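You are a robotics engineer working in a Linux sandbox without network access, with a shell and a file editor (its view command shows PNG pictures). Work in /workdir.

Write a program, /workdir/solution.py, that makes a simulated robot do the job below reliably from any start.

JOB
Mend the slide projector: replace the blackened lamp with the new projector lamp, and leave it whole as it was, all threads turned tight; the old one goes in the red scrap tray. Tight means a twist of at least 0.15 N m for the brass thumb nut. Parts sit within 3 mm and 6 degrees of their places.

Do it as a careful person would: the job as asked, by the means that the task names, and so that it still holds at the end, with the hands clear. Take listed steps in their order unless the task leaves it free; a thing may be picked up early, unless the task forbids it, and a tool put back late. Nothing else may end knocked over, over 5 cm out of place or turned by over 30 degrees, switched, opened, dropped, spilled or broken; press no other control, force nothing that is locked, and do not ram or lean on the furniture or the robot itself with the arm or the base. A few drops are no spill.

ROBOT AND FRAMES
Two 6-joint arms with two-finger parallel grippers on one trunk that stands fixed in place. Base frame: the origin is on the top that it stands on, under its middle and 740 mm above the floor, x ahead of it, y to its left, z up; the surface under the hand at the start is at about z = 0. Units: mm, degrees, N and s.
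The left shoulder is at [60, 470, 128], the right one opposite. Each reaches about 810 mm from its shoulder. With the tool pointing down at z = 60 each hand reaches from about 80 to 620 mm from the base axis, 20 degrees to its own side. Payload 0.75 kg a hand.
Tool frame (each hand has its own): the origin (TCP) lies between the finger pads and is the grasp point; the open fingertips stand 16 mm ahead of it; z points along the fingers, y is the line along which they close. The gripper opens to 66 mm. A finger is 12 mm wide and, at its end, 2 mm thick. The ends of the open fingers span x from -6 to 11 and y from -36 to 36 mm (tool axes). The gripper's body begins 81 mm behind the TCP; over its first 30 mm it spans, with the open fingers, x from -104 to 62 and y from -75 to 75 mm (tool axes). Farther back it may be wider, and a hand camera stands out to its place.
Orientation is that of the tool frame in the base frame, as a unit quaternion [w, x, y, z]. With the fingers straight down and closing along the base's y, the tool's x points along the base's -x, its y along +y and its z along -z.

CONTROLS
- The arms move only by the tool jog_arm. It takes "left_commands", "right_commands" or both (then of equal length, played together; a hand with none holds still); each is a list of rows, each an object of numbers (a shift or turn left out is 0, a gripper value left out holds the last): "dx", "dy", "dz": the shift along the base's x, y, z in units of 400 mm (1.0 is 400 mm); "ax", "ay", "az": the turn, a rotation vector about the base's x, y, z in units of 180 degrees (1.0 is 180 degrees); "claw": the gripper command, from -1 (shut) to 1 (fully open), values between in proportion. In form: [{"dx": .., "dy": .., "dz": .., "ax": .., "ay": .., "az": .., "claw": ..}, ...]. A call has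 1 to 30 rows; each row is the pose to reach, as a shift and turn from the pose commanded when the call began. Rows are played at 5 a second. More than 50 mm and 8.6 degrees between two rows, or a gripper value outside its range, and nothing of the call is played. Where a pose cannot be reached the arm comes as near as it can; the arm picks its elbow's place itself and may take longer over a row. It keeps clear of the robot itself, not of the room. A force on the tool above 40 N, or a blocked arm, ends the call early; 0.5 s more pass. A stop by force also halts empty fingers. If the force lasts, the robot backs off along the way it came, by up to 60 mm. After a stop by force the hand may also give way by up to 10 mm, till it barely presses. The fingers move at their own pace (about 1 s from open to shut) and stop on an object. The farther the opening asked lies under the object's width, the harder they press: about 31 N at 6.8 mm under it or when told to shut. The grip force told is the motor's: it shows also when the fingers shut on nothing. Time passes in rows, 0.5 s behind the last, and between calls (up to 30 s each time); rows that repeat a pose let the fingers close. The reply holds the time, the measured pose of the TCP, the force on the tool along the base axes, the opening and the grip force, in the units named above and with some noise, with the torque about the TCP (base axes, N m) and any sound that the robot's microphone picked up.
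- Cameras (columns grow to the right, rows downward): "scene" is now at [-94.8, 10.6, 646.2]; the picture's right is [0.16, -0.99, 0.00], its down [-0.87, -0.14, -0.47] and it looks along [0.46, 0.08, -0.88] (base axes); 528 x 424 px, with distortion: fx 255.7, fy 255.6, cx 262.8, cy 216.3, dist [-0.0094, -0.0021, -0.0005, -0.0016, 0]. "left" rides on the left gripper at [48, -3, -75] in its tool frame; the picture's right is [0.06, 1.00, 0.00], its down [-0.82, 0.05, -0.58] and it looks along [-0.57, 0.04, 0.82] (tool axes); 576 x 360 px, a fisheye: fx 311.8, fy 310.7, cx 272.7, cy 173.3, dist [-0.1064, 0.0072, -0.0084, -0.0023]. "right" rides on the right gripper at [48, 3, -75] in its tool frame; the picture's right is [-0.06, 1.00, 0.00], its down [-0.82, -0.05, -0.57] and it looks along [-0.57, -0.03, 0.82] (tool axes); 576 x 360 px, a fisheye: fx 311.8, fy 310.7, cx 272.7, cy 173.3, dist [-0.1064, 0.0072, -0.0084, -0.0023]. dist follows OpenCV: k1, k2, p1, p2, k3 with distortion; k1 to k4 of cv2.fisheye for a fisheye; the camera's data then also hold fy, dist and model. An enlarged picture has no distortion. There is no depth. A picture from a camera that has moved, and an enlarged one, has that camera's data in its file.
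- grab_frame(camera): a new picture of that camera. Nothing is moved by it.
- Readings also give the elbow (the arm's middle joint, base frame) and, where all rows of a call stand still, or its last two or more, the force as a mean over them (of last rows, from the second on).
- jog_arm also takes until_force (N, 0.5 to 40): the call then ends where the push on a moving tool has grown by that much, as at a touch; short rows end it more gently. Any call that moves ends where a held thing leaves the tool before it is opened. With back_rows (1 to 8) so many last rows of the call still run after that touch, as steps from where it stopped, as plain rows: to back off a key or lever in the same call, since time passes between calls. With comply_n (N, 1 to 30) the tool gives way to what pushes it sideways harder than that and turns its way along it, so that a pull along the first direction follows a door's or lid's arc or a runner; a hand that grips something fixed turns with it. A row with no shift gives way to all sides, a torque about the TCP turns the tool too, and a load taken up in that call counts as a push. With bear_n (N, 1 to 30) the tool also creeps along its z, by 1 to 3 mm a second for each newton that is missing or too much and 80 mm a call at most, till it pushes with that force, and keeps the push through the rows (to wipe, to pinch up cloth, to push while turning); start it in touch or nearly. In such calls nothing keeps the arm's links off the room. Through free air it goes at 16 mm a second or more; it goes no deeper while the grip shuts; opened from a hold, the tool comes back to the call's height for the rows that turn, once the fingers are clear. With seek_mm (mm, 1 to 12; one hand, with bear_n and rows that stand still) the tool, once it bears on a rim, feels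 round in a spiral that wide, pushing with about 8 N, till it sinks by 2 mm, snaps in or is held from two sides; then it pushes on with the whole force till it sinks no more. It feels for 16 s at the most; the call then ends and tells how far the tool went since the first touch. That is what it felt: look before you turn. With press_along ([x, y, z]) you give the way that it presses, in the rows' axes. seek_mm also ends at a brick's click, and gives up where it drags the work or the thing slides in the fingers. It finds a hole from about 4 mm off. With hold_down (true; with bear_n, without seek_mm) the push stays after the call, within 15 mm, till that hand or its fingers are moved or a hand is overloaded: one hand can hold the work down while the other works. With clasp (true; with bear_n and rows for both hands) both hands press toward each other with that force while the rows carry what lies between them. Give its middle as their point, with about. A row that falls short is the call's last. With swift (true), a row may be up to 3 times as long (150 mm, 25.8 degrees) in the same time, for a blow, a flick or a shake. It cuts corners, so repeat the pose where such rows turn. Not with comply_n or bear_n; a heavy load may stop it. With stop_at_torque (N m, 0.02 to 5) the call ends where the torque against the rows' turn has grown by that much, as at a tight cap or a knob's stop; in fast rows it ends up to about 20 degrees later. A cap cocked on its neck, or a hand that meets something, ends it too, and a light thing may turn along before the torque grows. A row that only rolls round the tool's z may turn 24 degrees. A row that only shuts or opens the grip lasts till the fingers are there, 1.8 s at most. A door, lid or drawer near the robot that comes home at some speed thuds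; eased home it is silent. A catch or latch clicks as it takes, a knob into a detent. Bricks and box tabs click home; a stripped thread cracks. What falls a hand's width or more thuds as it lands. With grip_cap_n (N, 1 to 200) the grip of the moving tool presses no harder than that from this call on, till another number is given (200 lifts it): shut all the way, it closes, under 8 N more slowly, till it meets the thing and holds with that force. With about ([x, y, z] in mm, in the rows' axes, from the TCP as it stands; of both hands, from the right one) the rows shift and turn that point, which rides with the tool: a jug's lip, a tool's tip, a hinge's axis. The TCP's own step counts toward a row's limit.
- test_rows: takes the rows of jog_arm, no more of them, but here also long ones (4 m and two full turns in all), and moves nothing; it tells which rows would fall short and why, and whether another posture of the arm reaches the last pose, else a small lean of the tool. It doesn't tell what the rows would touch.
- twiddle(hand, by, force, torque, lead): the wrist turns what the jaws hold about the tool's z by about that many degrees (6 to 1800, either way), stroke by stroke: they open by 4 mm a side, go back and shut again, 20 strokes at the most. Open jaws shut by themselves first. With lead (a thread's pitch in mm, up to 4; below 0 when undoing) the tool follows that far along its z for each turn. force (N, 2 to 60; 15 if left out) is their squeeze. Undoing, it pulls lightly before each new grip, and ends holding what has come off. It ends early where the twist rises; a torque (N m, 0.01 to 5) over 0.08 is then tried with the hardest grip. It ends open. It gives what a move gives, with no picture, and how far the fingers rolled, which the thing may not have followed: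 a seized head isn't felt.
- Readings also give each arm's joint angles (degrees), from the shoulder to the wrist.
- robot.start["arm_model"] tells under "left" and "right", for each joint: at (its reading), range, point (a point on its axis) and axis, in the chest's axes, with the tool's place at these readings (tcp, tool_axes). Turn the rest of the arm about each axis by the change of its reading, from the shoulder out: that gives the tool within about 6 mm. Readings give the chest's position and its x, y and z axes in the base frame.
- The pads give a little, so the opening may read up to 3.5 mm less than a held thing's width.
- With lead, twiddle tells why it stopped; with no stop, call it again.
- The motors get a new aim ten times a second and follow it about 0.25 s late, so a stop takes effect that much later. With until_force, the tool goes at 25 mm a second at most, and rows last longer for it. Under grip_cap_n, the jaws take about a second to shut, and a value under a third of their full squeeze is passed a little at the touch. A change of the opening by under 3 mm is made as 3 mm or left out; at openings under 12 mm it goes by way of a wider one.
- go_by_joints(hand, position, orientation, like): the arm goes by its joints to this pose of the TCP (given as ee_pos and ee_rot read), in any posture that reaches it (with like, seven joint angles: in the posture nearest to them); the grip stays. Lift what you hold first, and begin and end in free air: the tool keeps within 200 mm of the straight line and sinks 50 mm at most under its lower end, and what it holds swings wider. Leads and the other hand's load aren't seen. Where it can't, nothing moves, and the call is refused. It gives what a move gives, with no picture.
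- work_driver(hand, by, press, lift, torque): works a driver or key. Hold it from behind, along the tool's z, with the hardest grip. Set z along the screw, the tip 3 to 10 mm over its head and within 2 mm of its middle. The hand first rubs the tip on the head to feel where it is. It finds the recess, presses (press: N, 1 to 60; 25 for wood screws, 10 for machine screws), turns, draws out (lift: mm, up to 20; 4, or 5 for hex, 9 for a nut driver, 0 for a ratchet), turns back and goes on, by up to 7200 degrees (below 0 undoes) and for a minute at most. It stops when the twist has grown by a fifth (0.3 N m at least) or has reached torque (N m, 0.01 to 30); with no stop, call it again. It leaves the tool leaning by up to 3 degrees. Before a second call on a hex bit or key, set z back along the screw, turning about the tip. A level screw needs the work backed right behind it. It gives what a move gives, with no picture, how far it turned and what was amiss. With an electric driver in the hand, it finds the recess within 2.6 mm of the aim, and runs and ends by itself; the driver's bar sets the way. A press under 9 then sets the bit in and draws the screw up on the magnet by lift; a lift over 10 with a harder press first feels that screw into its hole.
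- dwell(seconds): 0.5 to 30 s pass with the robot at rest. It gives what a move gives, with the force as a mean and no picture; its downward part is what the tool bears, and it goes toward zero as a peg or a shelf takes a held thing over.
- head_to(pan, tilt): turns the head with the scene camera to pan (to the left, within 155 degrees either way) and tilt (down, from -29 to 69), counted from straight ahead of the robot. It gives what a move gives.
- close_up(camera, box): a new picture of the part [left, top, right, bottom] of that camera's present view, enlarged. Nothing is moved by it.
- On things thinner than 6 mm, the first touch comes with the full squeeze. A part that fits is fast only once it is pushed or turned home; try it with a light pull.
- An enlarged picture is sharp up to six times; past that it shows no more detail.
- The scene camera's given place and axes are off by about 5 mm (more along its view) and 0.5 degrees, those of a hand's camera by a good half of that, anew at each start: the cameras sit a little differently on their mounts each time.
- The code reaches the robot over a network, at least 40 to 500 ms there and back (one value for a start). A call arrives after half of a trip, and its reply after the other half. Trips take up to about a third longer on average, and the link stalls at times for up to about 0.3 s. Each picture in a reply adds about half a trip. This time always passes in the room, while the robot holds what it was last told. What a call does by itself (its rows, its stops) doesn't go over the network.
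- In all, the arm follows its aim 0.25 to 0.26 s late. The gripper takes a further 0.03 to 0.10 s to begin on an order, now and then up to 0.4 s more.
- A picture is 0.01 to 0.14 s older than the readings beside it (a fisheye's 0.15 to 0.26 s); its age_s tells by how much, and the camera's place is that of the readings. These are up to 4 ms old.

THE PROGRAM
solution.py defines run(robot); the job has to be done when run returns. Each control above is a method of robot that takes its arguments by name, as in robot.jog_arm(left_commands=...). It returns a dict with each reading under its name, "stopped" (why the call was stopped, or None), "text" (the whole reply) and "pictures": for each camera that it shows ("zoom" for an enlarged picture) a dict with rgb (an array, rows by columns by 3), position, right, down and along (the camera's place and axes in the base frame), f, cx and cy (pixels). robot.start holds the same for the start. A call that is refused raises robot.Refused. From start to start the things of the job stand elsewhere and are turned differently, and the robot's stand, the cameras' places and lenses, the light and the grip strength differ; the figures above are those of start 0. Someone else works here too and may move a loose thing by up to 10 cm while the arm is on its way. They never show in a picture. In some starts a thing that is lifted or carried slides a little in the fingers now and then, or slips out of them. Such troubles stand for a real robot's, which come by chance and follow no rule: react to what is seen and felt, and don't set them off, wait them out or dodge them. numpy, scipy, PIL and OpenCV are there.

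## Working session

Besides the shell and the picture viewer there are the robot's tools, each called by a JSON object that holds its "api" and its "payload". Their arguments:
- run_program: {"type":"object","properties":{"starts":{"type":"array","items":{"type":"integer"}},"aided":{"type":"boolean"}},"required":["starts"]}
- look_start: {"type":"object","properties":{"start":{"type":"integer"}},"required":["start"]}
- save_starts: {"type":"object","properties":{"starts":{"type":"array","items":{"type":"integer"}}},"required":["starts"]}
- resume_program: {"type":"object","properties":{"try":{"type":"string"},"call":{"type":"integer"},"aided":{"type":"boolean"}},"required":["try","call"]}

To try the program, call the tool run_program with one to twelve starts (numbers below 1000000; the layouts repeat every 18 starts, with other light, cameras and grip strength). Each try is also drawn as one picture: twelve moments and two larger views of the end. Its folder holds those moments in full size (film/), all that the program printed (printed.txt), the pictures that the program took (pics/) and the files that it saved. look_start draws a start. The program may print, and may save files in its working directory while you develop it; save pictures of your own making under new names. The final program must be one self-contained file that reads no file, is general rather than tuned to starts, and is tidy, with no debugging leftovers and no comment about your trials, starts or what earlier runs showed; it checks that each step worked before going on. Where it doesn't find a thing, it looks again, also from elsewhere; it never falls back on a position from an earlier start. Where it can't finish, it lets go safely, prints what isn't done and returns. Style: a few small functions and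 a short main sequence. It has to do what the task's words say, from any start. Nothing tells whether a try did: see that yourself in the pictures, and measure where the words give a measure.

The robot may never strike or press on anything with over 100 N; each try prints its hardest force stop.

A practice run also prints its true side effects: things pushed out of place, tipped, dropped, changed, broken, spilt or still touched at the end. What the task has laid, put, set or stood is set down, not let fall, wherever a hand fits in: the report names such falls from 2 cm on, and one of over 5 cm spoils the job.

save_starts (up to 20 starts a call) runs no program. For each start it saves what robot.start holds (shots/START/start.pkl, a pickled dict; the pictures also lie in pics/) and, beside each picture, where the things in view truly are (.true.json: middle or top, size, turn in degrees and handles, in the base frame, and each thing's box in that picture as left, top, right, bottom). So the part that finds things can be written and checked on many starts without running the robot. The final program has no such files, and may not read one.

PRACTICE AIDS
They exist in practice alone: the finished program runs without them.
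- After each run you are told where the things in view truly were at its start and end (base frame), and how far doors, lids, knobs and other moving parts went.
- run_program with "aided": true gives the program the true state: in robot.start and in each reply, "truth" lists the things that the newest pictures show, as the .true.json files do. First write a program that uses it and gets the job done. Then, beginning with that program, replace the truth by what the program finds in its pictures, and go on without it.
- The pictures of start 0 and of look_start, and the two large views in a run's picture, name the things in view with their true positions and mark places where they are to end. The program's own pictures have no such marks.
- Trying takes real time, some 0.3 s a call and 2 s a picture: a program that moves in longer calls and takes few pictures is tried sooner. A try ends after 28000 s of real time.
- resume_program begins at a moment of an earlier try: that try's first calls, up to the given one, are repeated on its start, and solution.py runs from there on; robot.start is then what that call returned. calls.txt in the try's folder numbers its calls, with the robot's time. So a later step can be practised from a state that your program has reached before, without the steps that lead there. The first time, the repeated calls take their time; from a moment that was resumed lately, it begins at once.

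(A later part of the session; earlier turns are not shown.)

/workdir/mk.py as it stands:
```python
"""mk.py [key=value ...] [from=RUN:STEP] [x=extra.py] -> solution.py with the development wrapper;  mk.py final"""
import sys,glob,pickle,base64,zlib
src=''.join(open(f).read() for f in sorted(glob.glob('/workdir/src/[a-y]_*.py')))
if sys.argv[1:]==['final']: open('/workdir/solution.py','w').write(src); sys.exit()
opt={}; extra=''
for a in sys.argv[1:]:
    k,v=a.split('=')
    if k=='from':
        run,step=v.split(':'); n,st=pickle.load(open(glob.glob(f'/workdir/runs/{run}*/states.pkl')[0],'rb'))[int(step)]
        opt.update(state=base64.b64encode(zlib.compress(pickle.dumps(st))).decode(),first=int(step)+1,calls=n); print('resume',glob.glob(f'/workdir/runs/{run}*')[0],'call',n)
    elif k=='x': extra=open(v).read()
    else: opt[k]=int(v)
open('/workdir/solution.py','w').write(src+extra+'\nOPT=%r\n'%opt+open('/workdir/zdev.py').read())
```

```bash
cd /workdir && python3 mk.py final && python3 unused.py; awk 'length>120' solution.py | head; wc -l solution.py; cat solution.py | sed -n 1,420p
```

```text
default never changed throw_out can_wait
244 functions
2279 solution.py
"""Changes the lamp of a slide projector.

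Things are found by their colours and measured by fitting their shapes to the edges in the pictures. Every look at
the projector also corrects what the arms read. Holds, parking places and ways are chosen by the room that they have.
The job itself is at the end of the file.
"""
from collections import namedtuple
from contextlib import suppress
from functools import cached_property, partial
from itertools import product

import numpy as np
import cv2
from scipy import ndimage
from scipy.spatial import ConvexHull
from scipy.spatial.transform import Rotation

UP = np.array([0., 0., 1.])


# ---------------------------------------------------------------- poses (4 x 4, mm and degrees)

def pose(p=(0, 0, 0), R=None):
    T = np.eye(4)
    T[:3, 3] = p
    if R is not None:
        T[:3, :3] = R
    return T


def rot(v):
    return cv2.Rodrigues(np.radians(np.asarray(v, float)))[0]


def rotvec(R):
    return Rotation.from_matrix(R[:3, :3]).as_rotvec(degrees=True)


def spin(axis, angle):
    """Turns about x, y or z (0, 1, 2), for one angle or many."""
    i, j, a = (axis + 1) % 3, (axis + 2) % 3, np.radians(angle)
    T = np.zeros(np.shape(a) + (4, 4)) + np.eye(4)
    T[..., i, i], T[..., i, j], T[..., j, i], T[..., j, j] = np.cos(a), -np.sin(a), np.sin(a), np.cos(a)
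    return T


def flat(x, y, z=0., yaw=0.):
    return pose((x, y, z)) @ spin(2, yaw)


def inv(T):
    return pose(-T[:3, :3].T @ T[:3, 3], T[:3, :3].T)


def apply(T, pts):
    """Points moved by one pose or by many."""
    shift = T[:3, 3] if T.ndim == 2 else T[:, None, :3, 3]
    return np.asarray(pts, float) @ np.swapaxes(T[..., :3, :3], -1, -2) + shift


def nudge(v):
    return pose(v[:3], rot(v[3:]))


def gap(A, B):
    """Shift and turn, along the base axes, that take pose A to pose B."""
    return np.r_[B[:3, 3] - A[:3, 3], rotvec(B[:3, :3] @ A[:3, :3].T)]


def moved(T, v):
    return pose(T[:3, 3] + v[:3], rot(v[3:]) @ T[:3, :3])


def raised(T, by):
    return pose(by * UP) @ T


def backed(T, by):
    return T @ pose(-by * UP)


def bearing(v):
    return np.degrees(np.arctan2(v[1], v[0]))


def wrap(a, period=360.):
    return (a + period / 2) % period - period / 2


def unit(v):
    v = np.asarray(v, float)
    return v / np.maximum(np.linalg.norm(v, axis=-1, keepdims=True), 1e-9)


def norm(v):
    return float(np.linalg.norm(v))


# ---------------------------------------------------------------- pictures

class View:
    """A picture with its lens; T is the camera's pose."""

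    def __init__(self, pic):
        self.rgb = np.asarray(pic['rgb'])
        self.h, self.w = self.rgb.shape[:2]
        axes = np.column_stack([pic['right'], pic['down'], pic['along']])
        self.T = pose(pic['position'], Rotation.from_matrix(axes).as_matrix())
        self.f = np.array([pic['f'], pic.get('fy', pic['f'])])
        self.c = np.array([pic['cx'], pic['cy']])
        self.dist = pic.get('dist')
        self.fisheye = pic.get('model') == 'fisheye'

    def pixels(self, q):
        """Pixels of points given in the camera's frame."""
        q = np.asarray(q, float)
        k = self.dist
        if self.fisheye:
            r = np.maximum(np.hypot(q[..., 0], q[..., 1]), 1e-9)
            a = np.arctan2(r, q[..., 2])
            b = np.minimum(a, 1.15) ** 2
            xy = q[..., :2] * (a * (1 + b * (k[0] + b * (k[1] + b * (k[2] + b * k[3])))) / r)[..., None]
        else:
            xy = q[..., :2] / np.maximum(q[..., 2:], 1.)
            if k is not None:
                x, y = xy[..., 0], xy[..., 1]
                b = np.minimum(x * x + y * y, 3.)
                s = 1 + b * (k[0] + b * (k[1] + b * k[4]))
                xy = np.stack([x * s + 2 * k[2] * x * y + k[3] * (b + 2 * x * x),
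                               y * s + k[2] * (b + 2 * y * y) + 2 * k[3] * x * y], -1)
        return xy * self.f + self.c

    def rays(self, uv):
        """Unit rays, in the camera's frame, through these pixels."""
        want = (np.asarray(uv, float) - self.c) / self.f
        xy = want.copy()
        for _ in range(12):
            if self.fisheye:
                a = np.maximum(np.linalg.norm(xy, axis=-1, keepdims=True), 1e-9)
                q = np.concatenate([xy / a * np.sin(a), np.cos(a)], -1)
            else:
                q = unit(np.concatenate([xy, np.ones_like(xy[..., :1])], -1))
            xy = xy + want - (self.pixels(q * 1000) - self.c) / self.f
        return q

    def inside(self, uv, margin=0):
        return ((uv[..., 0] >= margin) & (uv[..., 0] <= self.w - 1 - margin) &
                (uv[..., 1] >= margin) & (uv[..., 1] <= self.h - 1 - margin))

    @cached_property
    def tones(self):
        """The picture in tones that make edges in shade and in light about equally strong."""
        rgb = cv2.GaussianBlur(self.rgb.astype(np.float32), (0, 0), 0.8)
        t = np.log(rgb + 0.25 * np.median(rgb) + 4)
        grey = t.mean(2, keepdims=True)
        return np.ascontiguousarray(grey + 1.6 * (t - grey))

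    @cached_property
    def hues(self):
        """For each pixel log(red / green), log(blue / green) and log(green)."""
        t = np.log(cv2.GaussianBlur(self.rgb.astype(np.float32), (0, 0), 1.) + 4)
        return np.dstack([t[..., 0] - t[..., 1], t[..., 2] - t[..., 1], t[..., 1]])


# ---------------------------------------------------------------- shapes, and fitting them to pictures

class Solid:
    """A convex piece. Its sharp edges always show, its blunt ones only as an outline."""

    def __init__(self, pts, tint=None, sharp=40., hides=True, shows=True):
        self.pts = np.asarray(pts, float)
        self.tint, self.hides, self.shows = tint, hides, shows
        hull = ConvexHull(self.pts)
        self.planes = np.unique(hull.equations.round(5) + (0, 0, 0, 0.1), axis=0)
        face, corner = np.nonzero(hull.neighbors > np.arange(len(hull.neighbors))[:, None])
        sides = np.stack([hull.equations[face, :3], hull.equations[hull.neighbors[face, corner], :3]], 1)
        ends = np.stack([hull.simplices[face, (corner + 1) % 3], hull.simplices[face, (corner + 2) % 3]], 1)
        bend = (sides[:, 0] * sides[:, 1]).sum(1)
        real = bend < 0.99999
        self.ends, self.sides = ends[real], sides[real]
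        self.sharp = bend[real] < np.cos(np.radians(sharp))
        self.centre = (self.pts.max(0) + self.pts.min(0)) / 2
        self.radius = np.linalg.norm(self.pts - self.centre, axis=1).max()

    def edges(self, eye):
        facing = np.einsum('nsk,nk->ns', self.sides, eye - self.pts[self.ends[:, 0]]) > 0
        return self.ends[(facing[:, 0] != facing[:, 1]) | (self.sharp & facing[:, 0])]

    def span(self, eye, rays):
        """Where the rays enter and leave the piece, in units of their length."""
        slope = rays @ self.planes[:, :3].T
        with np.errstate(divide='ignore', invalid='ignore'):
            t = -(self.planes[:, :3] @ eye + self.planes[:, 3]) / np.where(slope == 0, 1e-12, slope)
        return np.where(slope < 0, t, -1e9).max(1), np.where(slope >= 0, t, 1e9).min(1)


class Mark:
    """A closed line on a surface that faces along `normal`: a hole's rim or a slot."""
    hides, shows, tint = False, True, None

    def __init__(self, pts, normal):
        self.pts, self.normal = np.asarray(pts, float), np.asarray(normal, float)
        i = np.arange(len(self.pts))
        self.ends = np.stack([i, (i + 1) % len(self.pts)], 1)

    def edges(self, eye):
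        return self.ends[unit(eye - self.pts[self.ends[:, 0]]) @ self.normal > 0.08]


def box(x, y, z, round_=0., **kw):
    corners = np.array([(a, b, c) for a in x for b in y for c in z], float)
    if not round_:
        return Solid(corners, **kw)
    out = np.sign(corners - corners.mean(0))
    ball = unit([(i, j, 3 - i - j) for i in range(4) for j in range(4 - i)])
    return Solid(((corners - round_ * out)[:, None] + round_ * out[:, None] * ball).reshape(-1, 3), **kw)


def ring(r, h, at=(0, 0), axis='z', n=32):
    a = np.arange(n) * 2 * np.pi / n
    u, v, w = at[0] + r * np.cos(a), at[1] + r * np.sin(a), np.full(n, float(h))
    return np.column_stack({'z': (u, v, w), 'x': (w, u, v), 'y': (u, w, v)}[axis])


def lathe(profile, at=(0, 0), axis='z', n=32, **kw):
    """A round piece from its (radius, height) pairs."""
    return Solid(np.vstack([ring(r, h, at, axis, n) for r, h in profile]), **kw)


def hidden(things, q):
    """Which of the points q lie behind a piece of things = [(pieces, pose)], all in the camera's frame."""
    out = np.zeros(len(q), bool)
    far = np.linalg.norm(q, axis=1)
    for pieces, T in things:
        eye, rays = inv(T)[:3, 3], (q / far[:, None]) @ T[:3, :3]
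        for s in pieces:
            if s.hides:
                to = s.centre - eye
                near = np.nonzero(~out & (to @ to - (rays @ to) ** 2 < s.radius ** 2))[0]
                if len(near):
                    enter, leave = s.span(eye, rays[near])
                    out[near[np.minimum(leave, far[near]) - np.maximum(enter, 0) > 0.8]] = True
    return out


def outline(view, things, used, step):
    """Points about `step` pixels apart on the visible edges of the used things.

    Rows: thing, piece, first corner, second corner, way between them, point (3), way ahead (3)."""
    rows = []
    for k in used:
        pieces, T = things[k]
        eye = inv(T)[:3, 3]
        for j, s in enumerate(pieces):
            ends = s.edges(eye) if s.shows else ()
            if not len(ends):
                continue
            a, b = s.pts[ends[:, 0]], s.pts[ends[:, 1]]
            qa, qb = apply(T, a), apply(T, b)
            size = np.linalg.norm(view.pixels(qa) - view.pixels(qb), axis=1)
            size = np.where((qa[:, 2] > 8) & (qb[:, 2] > 8), np.minimum(size, 2000), 0)
            total = np.cumsum(size)
            at = np.arange(step / 2, total[-1], step)
            e = np.searchsorted(total, at)
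            t = (1 - (total[e] - at) / size[e])[:, None]
            rows.append(np.column_stack([np.full(len(e), k), np.full(len(e), j), ends[e], t,
                                         a[e] + t * (b[e] - a[e]), unit(b[e] - a[e])]))
    rows = np.vstack(rows) if rows else np.zeros((0, 11))
    q = placed(rows, [T for _, T in things])
    keep = view.inside(view.pixels(q), 3) & (q[:, 2] > 0.42 * np.linalg.norm(q, axis=1))
    rows, q = rows[keep], q[keep]
    return rows[~hidden(things, q)]


def placed(rows, poses, ahead=0.):
    """The points of an outline, for these poses of the things."""
    T = np.asarray(poses)[rows[:, 0].astype(int)]
    return np.einsum('nij,nj->ni', T[:, :3, :3], rows[:, 5:8] + ahead * rows[:, 8:11]) + T[:, :3, 3]


def across(view, rows, poses, reach):
    """Pixels and normals of outline points, and the strength of edges up to `reach` pixels to both sides."""
    uv = view.pixels(placed(rows, poses))
    along = unit(view.pixels(placed(rows, poses, 0.2)) - uv)
    normal = along[:, ::-1] * (1, -1)
    s = np.arange(-reach - 2, reach + 3)
    total = 0
    for side in (-2, -1, 0, 1, 2):
        at = (uv + side * along)[:, None] + s[None, :, None] * normal[:, None]
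        total = total + cv2.remap(view.tones, at.astype(np.float32), None, cv2.INTER_LINEAR,
                                  borderMode=cv2.BORDER_REPLICATE) / 5
    return uv, normal, np.linalg.norm(total[:, 2:] - total[:, :-2], axis=2) / 2


EDGE = 0.022        # strength from which a change of tone counts as an edge


def match(view, rows, poses, spread):
    """For each outline point the likeliest edge: its pixel, the normal and a weight."""
    reach = int(2.5 * spread + 2)
    uv, normal, g = across(view, rows, poses, reach)
    mid = g[:, 1:-1]
    s = np.arange(-reach, reach + 1)
    clear = mid ** 2 / (mid ** 2 + (2 * EDGE) ** 2)
    peak = (mid >= g[:, :-2]) & (mid > g[:, 2:]) & (mid > EDGE / 2)
    score = np.where(peak, clear, 0) * np.exp(-0.5 * (s / spread) ** 2)
    best, i = score.argmax(1), np.arange(len(uv))
    lo, top, hi = g[i, best], g[i, best + 1], g[i, best + 2]
    off = s[best] + np.clip(0.5 * (hi - lo) / np.maximum(2 * top - lo - hi, 1e-9), -0.5, 0.5)
    return uv + off[:, None] * normal, normal, np.where(score[i, best] > 0, clear[i, best], 0)


class Fit:
    """Moves the things in a view till their edges lie on the picture's edges.

    scene(x) gives the things as [(pieces, pose in the camera's frame)]; x starts as given and is drawn toward 0 with
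    the given spread; `used` tells which things count, the others only hide; steps: each round's reach in pixels."""

    def __init__(self, view, scene, spread, used, x, steps):
        prior = np.diag(np.asarray(spread, float) ** -2.)
        self.view, self.scene, self.x, info = view, scene, np.array(x, float), 0
        for px in steps:
            self.rows = outline(view, scene(self.x), used, 10 if px > 3 else 5)
            if len(self.rows) < 6:
                self.off = self.weight = self.thing = np.zeros(0)
                break
            self.found, self.normal, self.weight = match(view, self.rows, [T for _, T in scene(self.x)], px)
            self.thing, start, off = self.rows[:, 0], self.x, self.misses(self.x)
            J = np.column_stack([(self.misses(start + d) - off) / 0.01 for d in 0.01 * np.eye(len(start))])
            for _ in range(4):
                self.off = off + J @ (self.x - start)
                w = self.weight / (1 + (self.off / (0.5 * px)) ** 2) / (4 * max(px / 1.5, 1))
                info = J.T @ (J * w[:, None])
                self.x = self.x - np.linalg.solve(info + prior, J.T @ (w * self.off) + prior @ self.x)
        self.cov = np.linalg.inv(info + prior)

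    def misses(self, x):
        uv = self.view.pixels(placed(self.rows, [T for _, T in self.scene(x)]))
        return ((uv - self.found) * self.normal).sum(1)

    def share(self, thing=None, px=1.2):
        """The part of the outline (of that thing) that lies on an edge; a short outline counts less."""
        of = self.thing == thing if thing is not None else self.thing >= 0
        return float(np.sum((np.abs(self.off[of]) < px) & (self.weight[of] > 0.15)) / max(of.sum(), 30))


def shifts(view, things, used, reach, most=4):
    """The turns of the camera (about its own x and y) that best slide the outline onto edges."""
    rows = outline(view, things, used, 8)
    if len(rows) < 6:
        return [np.zeros(3)]
    uv, normal, _ = across(view, rows, [T for _, T in things], 1)
    gx, gy = (cv2.Sobel(view.tones, cv2.CV_32F, i, 1 - i) / 8 for i in (1, 0))
    way = np.round(np.arctan2(normal[:, 1], normal[:, 0]) / np.pi * 8).astype(int) % 8
    score = np.zeros((2 * reach + 1,) * 2, np.float32)
    for k in set(way):
        c, s = np.cos(k * np.pi / 8), np.sin(k * np.pi / 8)
        g = np.maximum(((c * gx + s * gy) ** 2 - 3 * (c * gy - s * gx) ** 2).sum(2), 0).astype(np.float32)
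        g = np.pad(cv2.GaussianBlur(cv2.dilate(g / (g + 4 * EDGE ** 2), np.ones((3, 3))), (0, 0), 2.5), reach)
        for u, v in uv[way == k].round().astype(int):
            score += g[v:v + 2 * reach + 1, u:u + 2 * reach + 1]
    v, u = np.nonzero(score >= cv2.dilate(score, np.ones((11, 11))))
    best = np.argsort(-score[v, u])[:most]
    a, b = view.rays(uv.mean(0) + np.column_stack([u[best], v[best]]) - reach), view.rays(uv.mean(0))
    return list(np.degrees(np.cross(a, b)))


def first_guesses(spread, slid):
    """Where fits start: as things are thought to be; then, if slid(x, most) is given, slid onto edges and scattered."""
    yield np.zeros(len(spread))
    if slid:
        yield from slid(np.zeros(len(spread)), 2)
        for x in np.random.default_rng(0).normal(size=(10, len(spread))):
            yield from slid(x * spread * (np.arange(len(x)) < 12), 1)


# ---------------------------------------------------------------- colours, and finding things by them
# Tints are log(red / green) and log(blue / green), counted from the table's in the same camera.

TINTS = {'teal': (-0.15, 0.08), 'brass': (0.27, -0.7), 'red': (0.75, 0.), 'blue': (-0.24, 0.55),
         'wood': (0.25, -0.15), 'copper': (0.5, -0.4), 'steel': (0.06, 0.17), 'dark': None}


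def table_hue(view):
    """The commonest colour of what lies in front of the robot or, if that is not in view, of the whole picture."""
    spots = np.mgrid[0:450:8, -400:400:8, 0:1].reshape(3, -1).T
    q = apply(inv(view.T), spots)
    uv = view.pixels(q).round().astype(int)
    uv = uv[view.inside(uv) & (q[:, 2] > 50)]
    seen = view.hues[uv[:, 1], uv[:, 0]] if len(uv) > 100 else view.hues[::4, ::4].reshape(-1, 3)
    seen = seen[seen[:, 2] > np.percentile(seen[:, 2], 80) - 0.6]
    hue = np.median(seen, 0)
    for reach in (0.12, 0.08, 0.05, 0.05):
        off = np.linalg.norm(seen[:, :2] - hue[:2], axis=1)
        hue = np.median(seen[off <= max(reach, off.min())], 0)
    return hue


def tinted(view, table, tint):
    """For each pixel, from 0 to 1, how well it shows this tint."""
    off = view.hues - table.astype(np.float32)
    light = np.clip(2.5 * off[..., 2] + 2.6, 0, 1)
    if tint == 'dark':
        return 1 - np.clip(2.5 * off[..., 2] + 1.7, 0, 1)
    if tint == 'table':
        return light * np.exp(-0.5 * ((off[..., :2] ** 2).sum(2) / 0.04 ** 2 + (np.maximum(off[..., 2], 0) / 0.2) ** 2))
    want = np.float32(TINTS[tint])
    much = np.clip(off[..., :2] @ want / (want @ want), 0.7, 1.7)
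    near = np.exp(-0.5 * ((off[..., :2] - much[..., None] * want) ** 2).sum(2) / (0.02 + 0.2 * norm(want)) ** 2)
    return near * light if tint == 'steel' else near


def paint(view, scene, value=lambda piece: 1):
    """A picture of scene = [(pieces, pose in the camera's frame)], each piece with its value."""
    out = np.zeros((view.h, view.w), np.uint8)
    pieces = [(s, apply(T, s.pts)) for some, T in scene for s in some if isinstance(s, Solid)]
    for s, q in sorted(pieces, key=lambda p: -np.linalg.norm(p[1], axis=1).mean()):
        if q[:, 2].max() > 20:
            uv = np.clip(view.pixels(q), -4000, 4000).round().astype(np.int32)
            cv2.fillConvexPoly(out, cv2.convexHull(uv), value(s))
```

```bash
cd /workdir && cp solution.py final_068.py && rm -rf src_068 && cp -r src src_068 && (timeout 500 python3 fake3.py 'range(2)' 0 3 7 11 2>&1 | tail -20)
```

```text
(no output)
```

```bash
cd /workdir && cat src/h_handle.py src/i_main.py
```

```text
# ---------------------------------------------------------------- taking and putting

GAP = 14        # how much wider than a thing the jaws open
CLEAR = 186     # the height at which a part is clear of the projector's posts


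def turned(holds, angles):
    """The holds on a round thing, turned about its axis."""
    return [Hold(spin(2, a) @ hold.T, hold.width) for hold in holds for a in angles]


def by_top(thing):
    """Whether a thing is held along its axis."""
    return thing.T[2, 2] < -0.8


def by_foot(thing):
    """Whether a held thing has its top turned away from the hand."""
    return thing.T[2, 2] > 0.8


def top_is_free(lamp):
    """Whether a lamp is held low enough for the other hand to take it by its top."""
    return apply(inv(lamp.T), TIPS)[2] <= 49


def centre(thing, hold):
    """Allow for the shut jaws having brought a thing into their middle and square to their faces."""
    off = gap(pose(TIPS), thing.T @ hold.T @ pose(TIPS))
    thing.T = pose(TIPS) @ nudge(off * (1, 0, 1, 0, 1, 0)) @ pose(-TIPS) @ inv(hold.T)


def square(thing):
    """Count a held round thing's turn anew, so that it is held as by the first of its holds."""
    if not thing.period:
        tool, hold = inv(thing.T), (thing.holds if by_top(thing) else thing.side_holds)[0].T
        axis = 1 if by_top(thing) else 2
        thing.T = thing.T @ spin(2, bearing(tool[:, axis]) - bearing(hold[:, axis]))


def check_hold(bench, arm):
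    """Measure the thing in the hand. If it has swivelled between the fingers, the step has to be planned anew."""
    thing, was = arm.held, arm.held.T
    if bench.look(arm, thing, 1.) > SURE:
        return
    view, seen = arm.picture(apply(arm.now(), TIPS), 0.8 * norm(thing.size)), [(SURE, was)]
    for angle in range(-120, 121, 20):
        thing.T = pose(TIPS) @ spin(1, angle) @ pose(-TIPS) @ was
        seen.append((bench.look(arm, thing, 7., view) - 0.08 * (angle != 0), thing.T))
    _, thing.T = max(seen, key=lambda s: s[0])
    if thing.T[:3, 2] @ was[:3, 2] < 0.97:
        square(thing)
        raise Trouble('the %s has turned in the fingers' % thing.name)


def best_hold(bench, arm, thing, holds, lift, at=None, other=None):
    """The first hold with room, and the postures at it and 26 and 60 mm before it."""
    def rate(hold):
        tool = (thing.now() if at is None else at) @ hold.T
        if arm.postures([tool, raised(tool, lift)]) is not None:
            return rate_path(bench, arm, [backed(tool, d) for d in (0, 26, 60)], hold.width + GAP, [thing], other)
    return choose(holds, rate, 'take the ' + thing.name, 0 if thing.on or thing.upright() else 4)


def suited(thing, holds, turns, slants):
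    """Holds on a round thing on the table: at all these turns if it stands, from above at these slants if it lies."""
    if thing.period or thing.on:
        return holds
    up = thing.now()[2]
    return turned(holds, turns if abs(up[2]) > 0.8 else bearing(-up) + np.array(slants))


def usual_holds(thing):
    return suited(thing, thing.holds if thing.upright() else thing.side_holds, (0, 45, -45), (0, 10, -10))


def odd_holds(thing):
    return suited(thing, thing.odd_holds, range(0, 360, 30), (0, 12, -12, 25, -25, 45, -45))


def measure(bench, arm, thing, doubt):
    """Tells whether the hand's camera sees the thing about where it is thought to be."""
    if thing.on is bench.projector:
        bench.sight(arm, thing)
        return True
    if thing is bench.new and bench.board.T is not None and norm(bench.board.middle() - thing.middle()) < 90:
        bench.look(arm, bench.board, doubt)
    return bench.look(arm, thing, doubt) > SURE


def approach(bench, arm, thing, holds_for, lift):
    """Come up to a thing, looking at it on the way. Returns the hold to take it by."""
    far = 2
    for _ in range(6):
        hold, qs = best_hold(bench, arm, thing, holds_for(thing), lift)
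        before = thing.now()
        arm.jaws(hold.width + GAP)
        reach(bench, arm, backed(before @ hold.T, (0, 26, 60)[far]), qs[far])
        if not measure(bench, arm, thing, 7. if far == 2 else 2.):
            if thing.on is not None:
                raise Trouble('the %s is not to be seen' % thing.name)
            find(bench, thing, arm)
            far = 2
        elif far == 1 and norm(thing.middle() - apply(before, thing.centre)) < 5:
            arm.settle(backed(thing.now() @ hold.T, 26), 1.)
            return hold
        else:
            far = 1 if norm(thing.middle() - apply(before, thing.centre)) < 25 else 2
    raise Trouble('the %s does not keep still' % thing.name)


def scoop(arm, plate, hold):
    """Slide a finger under a plate that lies on its handle; in the rising jaws it tips up into line with them."""
    tool, tips = plate.now() @ hold.T, hold.T @ pose(TIPS)
    arm.settle(pose(-22 * unit(tool[:3, 2] * (1, 1, 0))) @ tool, 1.)
    arm.go(tool, 4)
    arm.jaws(0, grip_cap_n=plate.squeeze)
    arm.go(raised(tool, 50), 4)
    arm.grasp(plate, 1.5)
    plate.T = pose(TIPS) @ inv(moved(tips, np.r_[0, 0, 0.75 - tips[2, 3], 40 * unit(np.cross(UP, tips[:3, 2]))]))


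def grip(bench, arm, thing, holds_for, lift):
    hold = approach(bench, arm, thing, holds_for, lift)
    if thing is bench.baffle and not thing.upright():
        return scoop(arm, thing, hold)
    tool = thing.now() @ hold.T
    short = arm.feel(tool, tool[:3, 2], 4, step=9)
    if short > 7:
        raise Trouble('the fingers met something at the ' + thing.name)
    if short > 2 or arm.push > 15:
        arm.go(backed(tool, short + 1))
    else:
        arm.settle(tool, 1., tries=2)
    arm.grasp(thing, hold.width)
    centre(thing, hold)
    square(thing)


def pick(bench, arm, thing, holds_for=usual_holds):
    lift = CLEAR - thing.seat[2, 3] if thing.on is bench.projector else 30
    from_table = thing.on_table()
    grip(bench, arm, thing, holds_for, lift)
    place, depth = thing.now(), apply(thing.T, thing.centre)[2]
    lift_out(bench, arm, lift)
    if from_table and apply(thing.T, thing.centre)[2] > depth + 6:
        put(bench, arm, [place])
        raise Trouble('the %s slid in the fingers' % thing.name)


def lift_out(bench, arm, lift):
    tool = arm.now()
    arm.go(raised(tool, 9), 3)
    arm.settle(raised(tool, 9), 1., tries=3)
    arm.go(raised(tool, lift), 8)
    if arm.now()[2, 3] < tool[2, 3] + lift - 8:
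        raise Trouble('the %s does not come free' % arm.held.name)
    check_hold(bench, arm)


def let_go(arm, onto):
    thing = arm.release(onto)
    arm.jaws(arm.span + GAP)
    arm.go(backed(arm.now(), 40), 12)
    return thing


def best_place(bench, arm, thing, in_hand, places):
    """The first place with room, and the postures at it and over it."""
    def rate(place):
        tool = place @ inv(in_hand)
        down = rate_path(bench, arm, [tool, raised(tool, 45)], skip=[thing], width=arm.span if arm.held else 32)
        if down and down[0] > -4:
            away = rate_path(bench, arm, [tool, backed(tool, 60)], (arm.span if arm.held else 32) + GAP, [thing])
            return away and (min(down[0], away[0]), down[1])
    return choose(places, rate, 'put the %s down' % thing.name)


def put(bench, arm, places, beyond=16):
    """Set what the arm holds down at the first of the places that has room."""
    thing = arm.held
    place, qs = best_place(bench, arm, thing, thing.T, places)
    swing(bench, arm, qs[-1])
    check_hold(bench, arm)
    tool = place @ inv(thing.T)
    arm.go(raised(tool, 14), 10)
    arm.adapt()
    arm.feel(tool, -UP, 3, beyond)
    arm.go(raised(arm.now(), -0.5))
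    let_go(arm, None)
    thing.T = thing.settled(thing.T)


def check(bench, arm, thing, doubt):
    """Measure a thing on the table; search for it if it is not about where it should be."""
    if bench.look(arm, thing, doubt) < SURE:
        find(bench, thing, arm)


def look_over(bench, arm, thing):
    rest(bench, bench.other(arm))
    peer(bench, arm, thing.middle(), 230)
    check(bench, arm, thing, 8.)


def leaning(lamp, in_hand, lean, turn):
    """The pose of a lamp that touches the level 0, its top raised by that angle and the jaws level."""
    return touching(lamp, spin(1, 90 - lean) @ spin(2, turn - bearing(in_hand[1])))


def laid(bench, thing):
    """How a held thing can be left on the table."""
    if thing in (bench.old, bench.new) and (by_top(thing) or by_foot(thing)):
        ways = [leaning(thing, thing.T, 33 if by_top(thing) else -33, turn) for turn in (90, 270)]
        return max(ways, key=lambda T: (T @ inv(thing.T))[2, :3] @ (0.3, 0, -1))
    if thing is bench.baffle and thing.T[2, 2] > -0.5:
        return touching(thing, spin(1, 32) @ spin(2, -bearing(thing.T[2])))
    return thing.rests[0 if thing.T[2, 2] < -0.5 or thing is bench.hood else -1]


def next_arm(bench, thing):
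    """The arm that should take a thing from the table."""
    if thing is bench.old:
        return nearest_arm(bench, bench.tray.middle())
    return bench.other(bench.main) if thing is bench.new else bench.main


def takeable(bench, thing, place):
    """Whether the next arm could take a held thing in a usual way if it were left at that place."""
    arm, in_hand = thing.on, thing.T
    arm.held, thing.on, thing.T = None, None, thing.settled(place)
    able = can_take(bench, next_arm(bench, thing), thing)
    arm.held, thing.on, thing.T = thing, arm, in_hand
    return able


def bare_spots(bench, near, arms, radius, shapes):
    """Bare points of the table for a thing of that radius, best first: near, easy for the arms, far from the shapes."""
    cells = np.argwhere(bench.bare[::2, ::2] > radius + 8) * 2 * CELL + CORNER
    out = np.array([np.linalg.norm(cells - arm.chain.shoulder[:2], axis=1) for arm in arms])
    awkward = np.maximum(out.max(0) - 440, 0) + np.maximum(240 - out[0], 0)
    crowded = np.maximum(radius + 60 - bench.clearance(np.c_[cells, np.full(len(cells), 5)], shapes), 0)
    cost = np.linalg.norm(cells - near[:2], axis=1) + 3 * awkward + 4 * crowded
    return cells[np.argsort(cost)][np.sort(cost) < 900]


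def parking(bench, arm, shared):
    """Free poses on the table for the held thing: near the projector or, if shared, where both arms reach it."""
    thing, lie, shapes = arm.held, laid(bench, arm.held), bench.obstacles(arm) + bench.reserved
    near, arms = (np.array([300, 0]), (arm, *bench.arms)) if shared else (bench.projector.now()[:3, 3], (arm,))
    yaw = bearing(thing.now()[:, 1]) - 90 - bearing(thing.middle() - arm.chain.shoulder) if lie[2, 2] > 0.9 else 90
    well_held = not shared and can_fit(bench, arm)
    for spot in bare_spots(bench, near, arms, np.sort(thing.size)[1] / 2, shapes):
        for turn in (0, 45, -45, 90, -90, 135, -135, 180):
            place = thing.resting(spot, yaw + turn + bearing(spot - arm.chain.shoulder[:2]), lie)
            room = bench.clearance(apply(place, thing.skin), shapes).min()
            if room < 8:
                break
            if room > 22 and (well_held or takeable(bench, thing, place)):
                yield place


def park(bench, arm, shared=False):
    thing = arm.held
    put(bench, arm, parking(bench, arm, shared))
    check(bench, arm, thing, 4.)


def meeting(bench, giver, holds):
    """Where a held thing can be passed on: its pose, the giver's posture and the taker's holds, or None."""
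    thing, taker = giver.held, bench.other(giver)
    top, side = np.array([0, 180, 90, -90, 45, -45, 135, -135]) - 70, (0, 25, -25)
    upper, turns, holds = (giver, top, turned(holds, side)) if by_top(thing) else (taker, side, turned(holds, top))

    def rate(at):
        for turn in turns:
            tool = at @ spin(2, turn) @ inv(thing.T)
            mine = rate_path(bench, giver, [backed(tool, 40), tool], other=[])
            if mine and mine[0] > 10:
                with suppress(Trouble):
                    hold, qs = best_hold(bench, taker, thing, holds, 0, at, giver.shapes(mine[1][-1]))
                    theirs = taker.shapes(qs[0], hold.width)
                    return bench.room(giver, mine[1], giver.span + GAP, [thing], theirs), mine[1]

    spots = [np.array(p, float) for p in product((260, 330, 190), (0, 70, -70), (290, 340))]
    poses = [flat(*p, bearing(upper.chain.shoulder - p)) @ spin(1, lean) @ pose(-50 * UP)
             for lean in (45, 30, 60) for p in spots]
    with suppress(Trouble):
        at, qs = choose(poses, rate, 'pass the %s on' % thing.name)
        return at, qs[-1], holds


def hand_over(bench, giver, holds):
    """Pass a round thing on; one arm holds it by its top, the other by its side. Tells whether there was a way."""
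    thing, taker = giver.held, bench.other(giver)
    rest(bench, taker)
    plan = meeting(bench, giver, holds)
    if plan is None:
        return False
    at, q, holds = plan
    swing(bench, giver, q)
    check_hold(bench, giver)
    thing.T = thing.T @ spin(2, bearing((inv(thing.now()) @ at)[:, 0]))
    grip(bench, taker, thing, lambda _: holds, 0)
    giver.held = None
    giver.jaws(giver.span + GAP)
    giver.go(backed(giver.now(), 45), 12)
    rest(bench, giver)
    check_hold(bench, taker)
    return True


def can_take(bench, arm, thing, holds_for=usual_holds):
    with suppress(Trouble):
        return best_hold(bench, arm, thing, holds_for(thing), 30, other=[])


def pick_up(bench, thing):
    """Take a thing from the table with the next arm, else with the other. If neither can, look at it again."""
    arm = next_arm(bench, thing)
    for holds_for, taker in product((usual_holds, odd_holds), (arm, bench.other(arm))):
        if can_take(bench, taker, thing, holds_for):
            rest(bench, bench.other(taker))
            return pick(bench, taker, thing, holds_for)
    look_over(bench, nearest_arm(bench, thing.middle()), thing)


def fetch(bench, thing):
    """Get a thing into the main arm's hand, ready to be fitted. The lamp is passed on; others are stood up first."""
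    main, helper = bench.main, bench.other(bench.main)
    for _ in range(12):
        if thing.on is main and can_fit(bench, main):
            return
        if thing.on is None:
            pick_up(bench, thing)
        elif thing is not bench.new:
            park(bench, thing.on, shared=thing.on is helper)
        elif thing.on is main or not top_is_free(thing) or not hand_over(bench, helper, thing.holds[:1]):
            park(bench, thing.on, shared=True)
    raise Trouble('the %s does not get into the hand' % thing.name)


LEANS = (25, 33, 41)


def tray_places(bench, lamp, in_hand, leans):
    """Poses of a lamp that leans on the tray's floor at one of these angles."""
    for lean, yaw, turn in product(leans, sorted(range(0, 360, 15), key=lambda a: abs(wrap(a, 180))), (90, 270)):
        yield bench.tray.now() @ spin(2, yaw) @ pose((-40, 0, 3)) @ leaning(lamp, in_hand, lean, turn)


def reserve(bench):
    """Keep the room free that the hands will need at the tray and at the new lamp."""
    main, lamp, in_hand = bench.main, bench.old, inv(bench.old.holds[0].T)
    plans = [(arm, can_take(bench, arm, bench.new)) for arm in bench.arms]
    with suppress(Trouble):
        plans.append((main, best_place(bench, main, lamp, in_hand, tray_places(bench, lamp, in_hand, LEANS))))
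    bench.reserved = [shape for arm, plan in plans if plan for q in plan[1][[0, -1]] for shape in arm.shapes(q)[:4]]


def scrap(bench, arm):
    """Lay the held lamp in the tray, leaning if it is held by its top, and look where it comes to rest."""
    lamp, tray = arm.held, bench.tray
    look_over(bench, arm, tray)
    put(bench, arm, tray_places(bench, lamp, lamp.T, LEANS if by_top(lamp) else (0,)), 6)
    look_over(bench, arm, tray)
    check(bench, arm, lamp, 14.)


def in_tray(bench, thing):
    return thing.on is None and np.all(np.abs(apply(inv(bench.tray.now()), thing.middle())) < (55, 40, 40))


# ---------------------------------------------------------------- fitting parts

def seat_pose(bench, part, turn, height=0.):
    """The tool's pose when the part in its hand is so high over its seat."""
    return raised(bench.projector.now(), height) @ part.seat @ spin(2, turn) @ inv(part.T)


def work_in(bench, arm, goal):
    """Feel down to goal; if the held part catches, slide it about under a light push. Tells whether it got there."""
    short = arm.feel(goal, -UP, 3.5, 2, 3)
    for angle in (0, 180, 90, 270, 45, 225, 135, 315):
        if short < 1.5:
            break
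        arm.go(pose(3 * (bench.projector.now() @ spin(2, angle))[:3, 0]) @ raised(goal, short - 3.5), 1.2)
        short = arm.now()[2, 3] - goal[2, 3]
    return short < 1.5


def best_turn(bench, arm, holds):
    """The first of these holds' turns at which the held part can go down on its seat, and the postures for that."""
    def rate(turn):
        heights = np.linspace(0, CLEAR - part.seat[2, 3], 3)
        return rate_path(bench, arm, [seat_pose(bench, part, turn, h) for h in heights], skip=[part])

    part = arm.held
    turns = [0] if part.period else [bearing(hold.T[:, 1]) - bearing(part.T[1]) for hold in holds[:4]]
    return choose(turns, rate, 'fit the ' + part.name)


def can_fit(bench, arm):
    """Whether the held part can go on its seat as it is held. A nut has to be in line with the wrist."""
    if by_top(arm.held) and (arm.held not in bench.nuts or arm.held.T[2, 2] < -0.98):
        with suppress(Trouble):
            return best_turn(bench, arm, arm.held.holds)


def lower_in(bench, arm, holds):
    """Bring the held part over its seat, and down through all that it must fit. Returns its turn."""
    part = arm.held
    turn, qs = best_turn(bench, arm, holds)
    swing(bench, arm, qs[-1])
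    check_hold(bench, arm)
    for mouth in part.mouths:
        for _ in range(3):
            arm.go(seat_pose(bench, part, turn, mouth + 6), 6)
            arm.adapt()
            bench.sight(arm)
            arm.settle(seat_pose(bench, part, turn, mouth + 3), 0.7, part.T[:3, 3])
            if work_in(bench, arm, seat_pose(bench, part, turn, mouth - 4)):
                break
        else:
            raise Trouble('the %s does not go in' % part.name)
    return turn


def snap_in(arm):
    for _ in range(12):
        if arm.snapped:
            return
        arm.press(2.5)
    raise Trouble('the lamp does not snap in')


def seat(bench, arm):
    """Set the held part on its seat and let it go."""
    part = arm.held
    turn = lower_in(bench, arm, part.holds)
    arm.go(seat_pose(bench, part, turn, 5), 5)
    if part is bench.hood:
        work_in(bench, arm, seat_pose(bench, part, turn, 0.5))
    arm.feel(seat_pose(bench, part, turn), -UP, 4, 6)
    if part is bench.new:
        snap_in(arm)
    arm.go(raised(arm.now(), -0.5))
    let_go(arm, bench.projector)
    if part is bench.new:
        part.T = part.seat


def misfit(bench, arm, part):
    """By the camera: how far a part is off its seat, in mm and degrees."""
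    bench.sight(arm, part)
    off = gap(part.seat, part.T)
    far = (apply(part.T, part.centre) - apply(part.seat, part.centre)) * (0.6, 0.6, 0.3 if part is bench.new else 1)
    return norm(far), norm(off[3:] * (1, 1, part.period > 0))


# ---------------------------------------------------------------- thumb nuts

NUT_GAP = 33        # the jaws' opening over a nut; the hood's handle is near
TIGHT = 0.15        # N m


def strokes(bench, arm, nut):
    """The ends of the widest turn that the wrist has room for over a nut, as turns of the nut's hold."""
    def rate(hold):
        q = arm.posture(bench.projector.now() @ nut.seat @ hold.T)
        return None if q is None else (0, q)

    hold, q = choose(nut.holds, rate, 'turn a nut')
    angles = np.arange(-160, 161, 10)
    rooms = bench.rooms(arm, [np.r_[q[:5], a] for a in angles], NUT_GAP, [nut, bench.hood])
    label, _ = ndimage.label(rooms > np.clip(rooms.max() - 2, -5, 0))
    run = angles[label == 1 + np.argmax(np.bincount(label, minlength=2)[1:])]
    if len(run) < 7:
        raise Trouble('there is no room to turn a nut')
    return [Hold(hold.T @ spin(2, q[5] - a), hold.width) for a in run[[0, -1]]], float(run[-1] - run[0])


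def onto_nut(bench, arm, nut, hold):
    """Bring the open jaws down round a nut that is on its post."""
    arm.jaws(NUT_GAP)
    above = backed(nut.now() @ hold.T, 30)
    reach(bench, arm, above, arm.posture(above))
    bench.sight(arm, nut)
    nut.T = raised(nut.seat, max(nut.T[2, 3] - nut.seat[2, 3], 0))
    tool = nut.now() @ hold.T
    arm.settle(backed(tool, 22), 1.)
    if arm.feel(tool, -UP, 4, step=8) > 3:
        raise Trouble('the fingers met something at a nut')


def spin_nut(arm, nut, by, **options):
    """Shut the jaws on a nut and turn it, following its thread of 1 mm. Tells whether a twist stopped the turn."""
    start = arm.q[5]
    stopped = arm.roll(by, by / 360, 0, **options)
    if arm.width < 15:
        lose(nut)
    nut.T = raised(nut.seat, max(nut.T[2, 3] - nut.seat[2, 3] + (arm.q[5] - start) / 360, 0))
    return stopped


def unscrew(bench, arm, nut):
    """Undo a nut stroke by stroke, till it follows a light pull."""
    (hold, _), sweep = strokes(bench, arm, nut)
    onto_nut(bench, arm, nut, hold)
    for _ in range(int(14 * 360 / sweep)):
        arm.settle(nut.now() @ hold.T, 1., (0, 0, 0), 3)
        spin_nut(arm, nut, -sweep, grip_cap_n=nut.squeeze)
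        if nut.T[2, 3] > nut.seat[2, 3] + 6:
            tool, aim = arm.now(), arm.aim
            arm.go(raised(tool, 4))
            if arm.now()[2, 3] > tool[2, 3] + 2:
                nut.T = raised(nut.T, arm.now()[2, 3] - tool[2, 3])
                arm.grasp(nut, hold.width)
                square(nut)
                return lift_out(bench, arm, 25)
            arm.rows([gap(arm.aim, aim)])
        arm.roll(sweep, 0, NUT_GAP)
    raise Trouble('a thumb nut does not come off')


def screw_on(bench, arm, nut):
    """Set a nut on its post, run it down with a light grip, and tighten it."""
    (_, hold), sweep = strokes(bench, arm, nut)
    if nut.on is arm:
        turn = lower_in(bench, arm, [hold])
        arm.feel(seat_pose(bench, nut, turn), -UP, 2, 0, 1.5)
        arm.release(bench.projector)
    else:
        onto_nut(bench, arm, nut, hold)
    start, down, twists = arm.q[5], False, np.zeros(0)
    for _ in range(int(14 * 360 / sweep) + 6):
        if down:
            twists = np.r_[twists, tighten(arm, min(sweep, 90))]
            if twists[-1] > 1.75 * TIGHT or np.sum(twists > 1.2 * TIGHT) > 2:
                return arm.go(backed(arm.now(), 35), 12)
            down = twists[-1] > 0.6 * TIGHT
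        else:
            down = spin_nut(arm, nut, sweep, grip_cap_n=12, stop_at_torque=0.06)
        arm.roll(arm.q[5] - start, 0, NUT_GAP)
        arm.settle(nut.now() @ hold.T, 1., (0, 0, 0), 3)
    raise Trouble('a thumb nut does not get tight')


def tighten(arm, most):
    """With the hardest grip, turn on till the nut is well tight or the fingers slip.

    Returns the twist, less the wrist's friction."""
    step = 5
    idle = np.mean([arm.twist(step) for _ in range(3)])
    arm.jaws(0, grip_cap_n=200)
    arm.jaws(0)
    felt, start = [0, 0], arm.now()
    for _ in range(int(most / step) - 3):
        felt.append(arm.twist(step) - idle)
        if np.mean(felt[-3:]) > 1.85 * TIGHT or norm(gap(start, arm.now())[:2]) > 3:
            break
    arm.jaws(NUT_GAP)
    return np.convolve(felt, np.ones(3) / 3).max()


# ---------------------------------------------------------------- the job

def lifts_by(bench, part, hold):
    """Whether the main arm has the reach and the room to lift a part off the projector by that hold."""
    goals = [raised(part.now() @ hold.T, height) for height in (0, CLEAR + 5 - part.seat[2, 3])]
    rating = rate_path(bench, bench.main, goals, hold.width, [*bench.nuts, bench.hood, part])
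    return rating is not None and rating[0] > -4


def prepare(bench):
    survey(bench)
    for part in (bench.hood, bench.baffle):
        part.holds = [hold for hold in part.holds if lifts_by(bench, part, hold)] or part.holds
    reserve(bench)


def take_off(bench, part):
    if part.on is bench.projector:
        (unscrew if part in bench.nuts else pick)(bench, bench.main, part)
    elif part.on is None and not part.on_table():
        pick_up(bench, part)
    if part.on in bench.arms:
        park(bench, part.on, shared=part.on is not bench.main)


def throw_out(bench, lamp, can_wait=False):
    """Get the lamp into the tray. If it can wait, it may stay on the table till there is more room round it."""
    for _ in range(8):
        arm = next_arm(bench, lamp)
        if in_tray(bench, lamp):
            bench.reserved = []
            return
        if lamp.on is bench.projector:
            pick(bench, bench.main, lamp)
        elif lamp.on is None:
            pick_up(bench, lamp)
        elif lamp.on is arm and not by_foot(lamp):
            scrap(bench, arm)
        elif not (by_top(lamp) and hand_over(bench, lamp.on, lamp.side_holds[:12])):
            park(bench, lamp.on, shared=True)
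    if not (can_wait and lamp.on is None):
        raise Trouble('the old lamp is not in the tray')


def put_on(bench, part):
    arm = bench.main
    rest(bench, bench.other(arm))
    if part.on is not bench.projector:
        fetch(bench, part)
    elif part not in bench.nuts:
        pick(bench, arm, part)
    if part in bench.nuts:
        screw_on(bench, arm, part)
    else:
        seat(bench, arm)
    far, turn = misfit(bench, arm, part)
    if far > 2.4 or turn > 4:
        raise Trouble('the %s does not sit right' % part.name)


def steps_of(bench):
    """The job as (words, step, its arguments)."""
    covers = [*bench.nuts, bench.hood, bench.baffle, bench.chimney]
    return [('look round', prepare, ()),
            *[('take off the ' + part.name, take_off, (part,)) for part in covers],
            ('take out the old lamp', throw_out, (bench.old, True)),
            *[('fit the ' + part.name, put_on, (part,)) for part in (bench.new, *reversed(covers))],
            ('scrap the old lamp', throw_out, (bench.old,)),
            ('draw back', draw_back, ())]


def withdraw(arm):
    """Draw an empty hand back along its fingers; if they catch, try again with another opening."""
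    goal = backed(arm.now(), 35)
    if arm.joints_for(goal, arm.q) is None:
        return
    for width in (arm.width + 10, arm.width - 4) if arm.width > 15 else (0, 25):
        arm.jaws(width)
        if arm.feel(goal, -goal[:3, 2], 6, step=6) < 8:
            return arm.jaws(max(width, 30))
    raise Trouble('the %s hand is caught' % arm.side)


def back_off(bench, arm):
    if arm.held:
        at_projector = norm((arm.held.middle() - bench.projector.now()[:3, 3])[:2]) < 50
        with suppress(Trouble):
            arm.go(raised(arm.now(), max(CLEAR - arm.held.now()[2, 3], 0) if at_projector else 25), 6)
    elif np.abs(arm.q - REST).max() > 8:
        withdraw(arm)


def recover(bench):
    """After a trouble: draw the hands back, and find what was lost."""
    for arm in bench.arms:
        back_off(bench, arm)
    for thing in bench.things:
        if thing.lost:
            find_again(bench, thing)
            thing.lost = False


def attempt(bench, step, arguments, tries=7):
    """Tells whether the step got done."""
    for count in range(tries):
        for arm in bench.arms:
            arm.barred = arm.barred if count % 3 else []
        try:
            if count:
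                recover(bench)
            step(bench, *arguments)
            return True
        except (Trouble, bench.robot.Refused, ValueError, IndexError) as trouble:
            print('Trouble:', trouble)
    return False


def give_up(bench):
    """Set down what is held, on a free place or else right below the hand, and draw back."""
    for arm in bench.arms:
        if arm.held and not attempt(bench, park, (arm,), 2) and arm.held:
            with suppress(Trouble, bench.robot.Refused):
                arm.feel(raised(arm.now(), -arm.now()[2, 3]), -UP, 3)
                let_go(arm, None)
    attempt(bench, draw_back, (), 2)


def run(robot):
    bench = Bench(robot)
    steps = steps_of(bench)
    for i, (_, step, arguments) in enumerate(steps):
        if not attempt(bench, step, arguments):
            give_up(bench)
            print('Not done:', ', '.join(what for what, _, _ in steps[i:]))
            return
    print('Done.')
```

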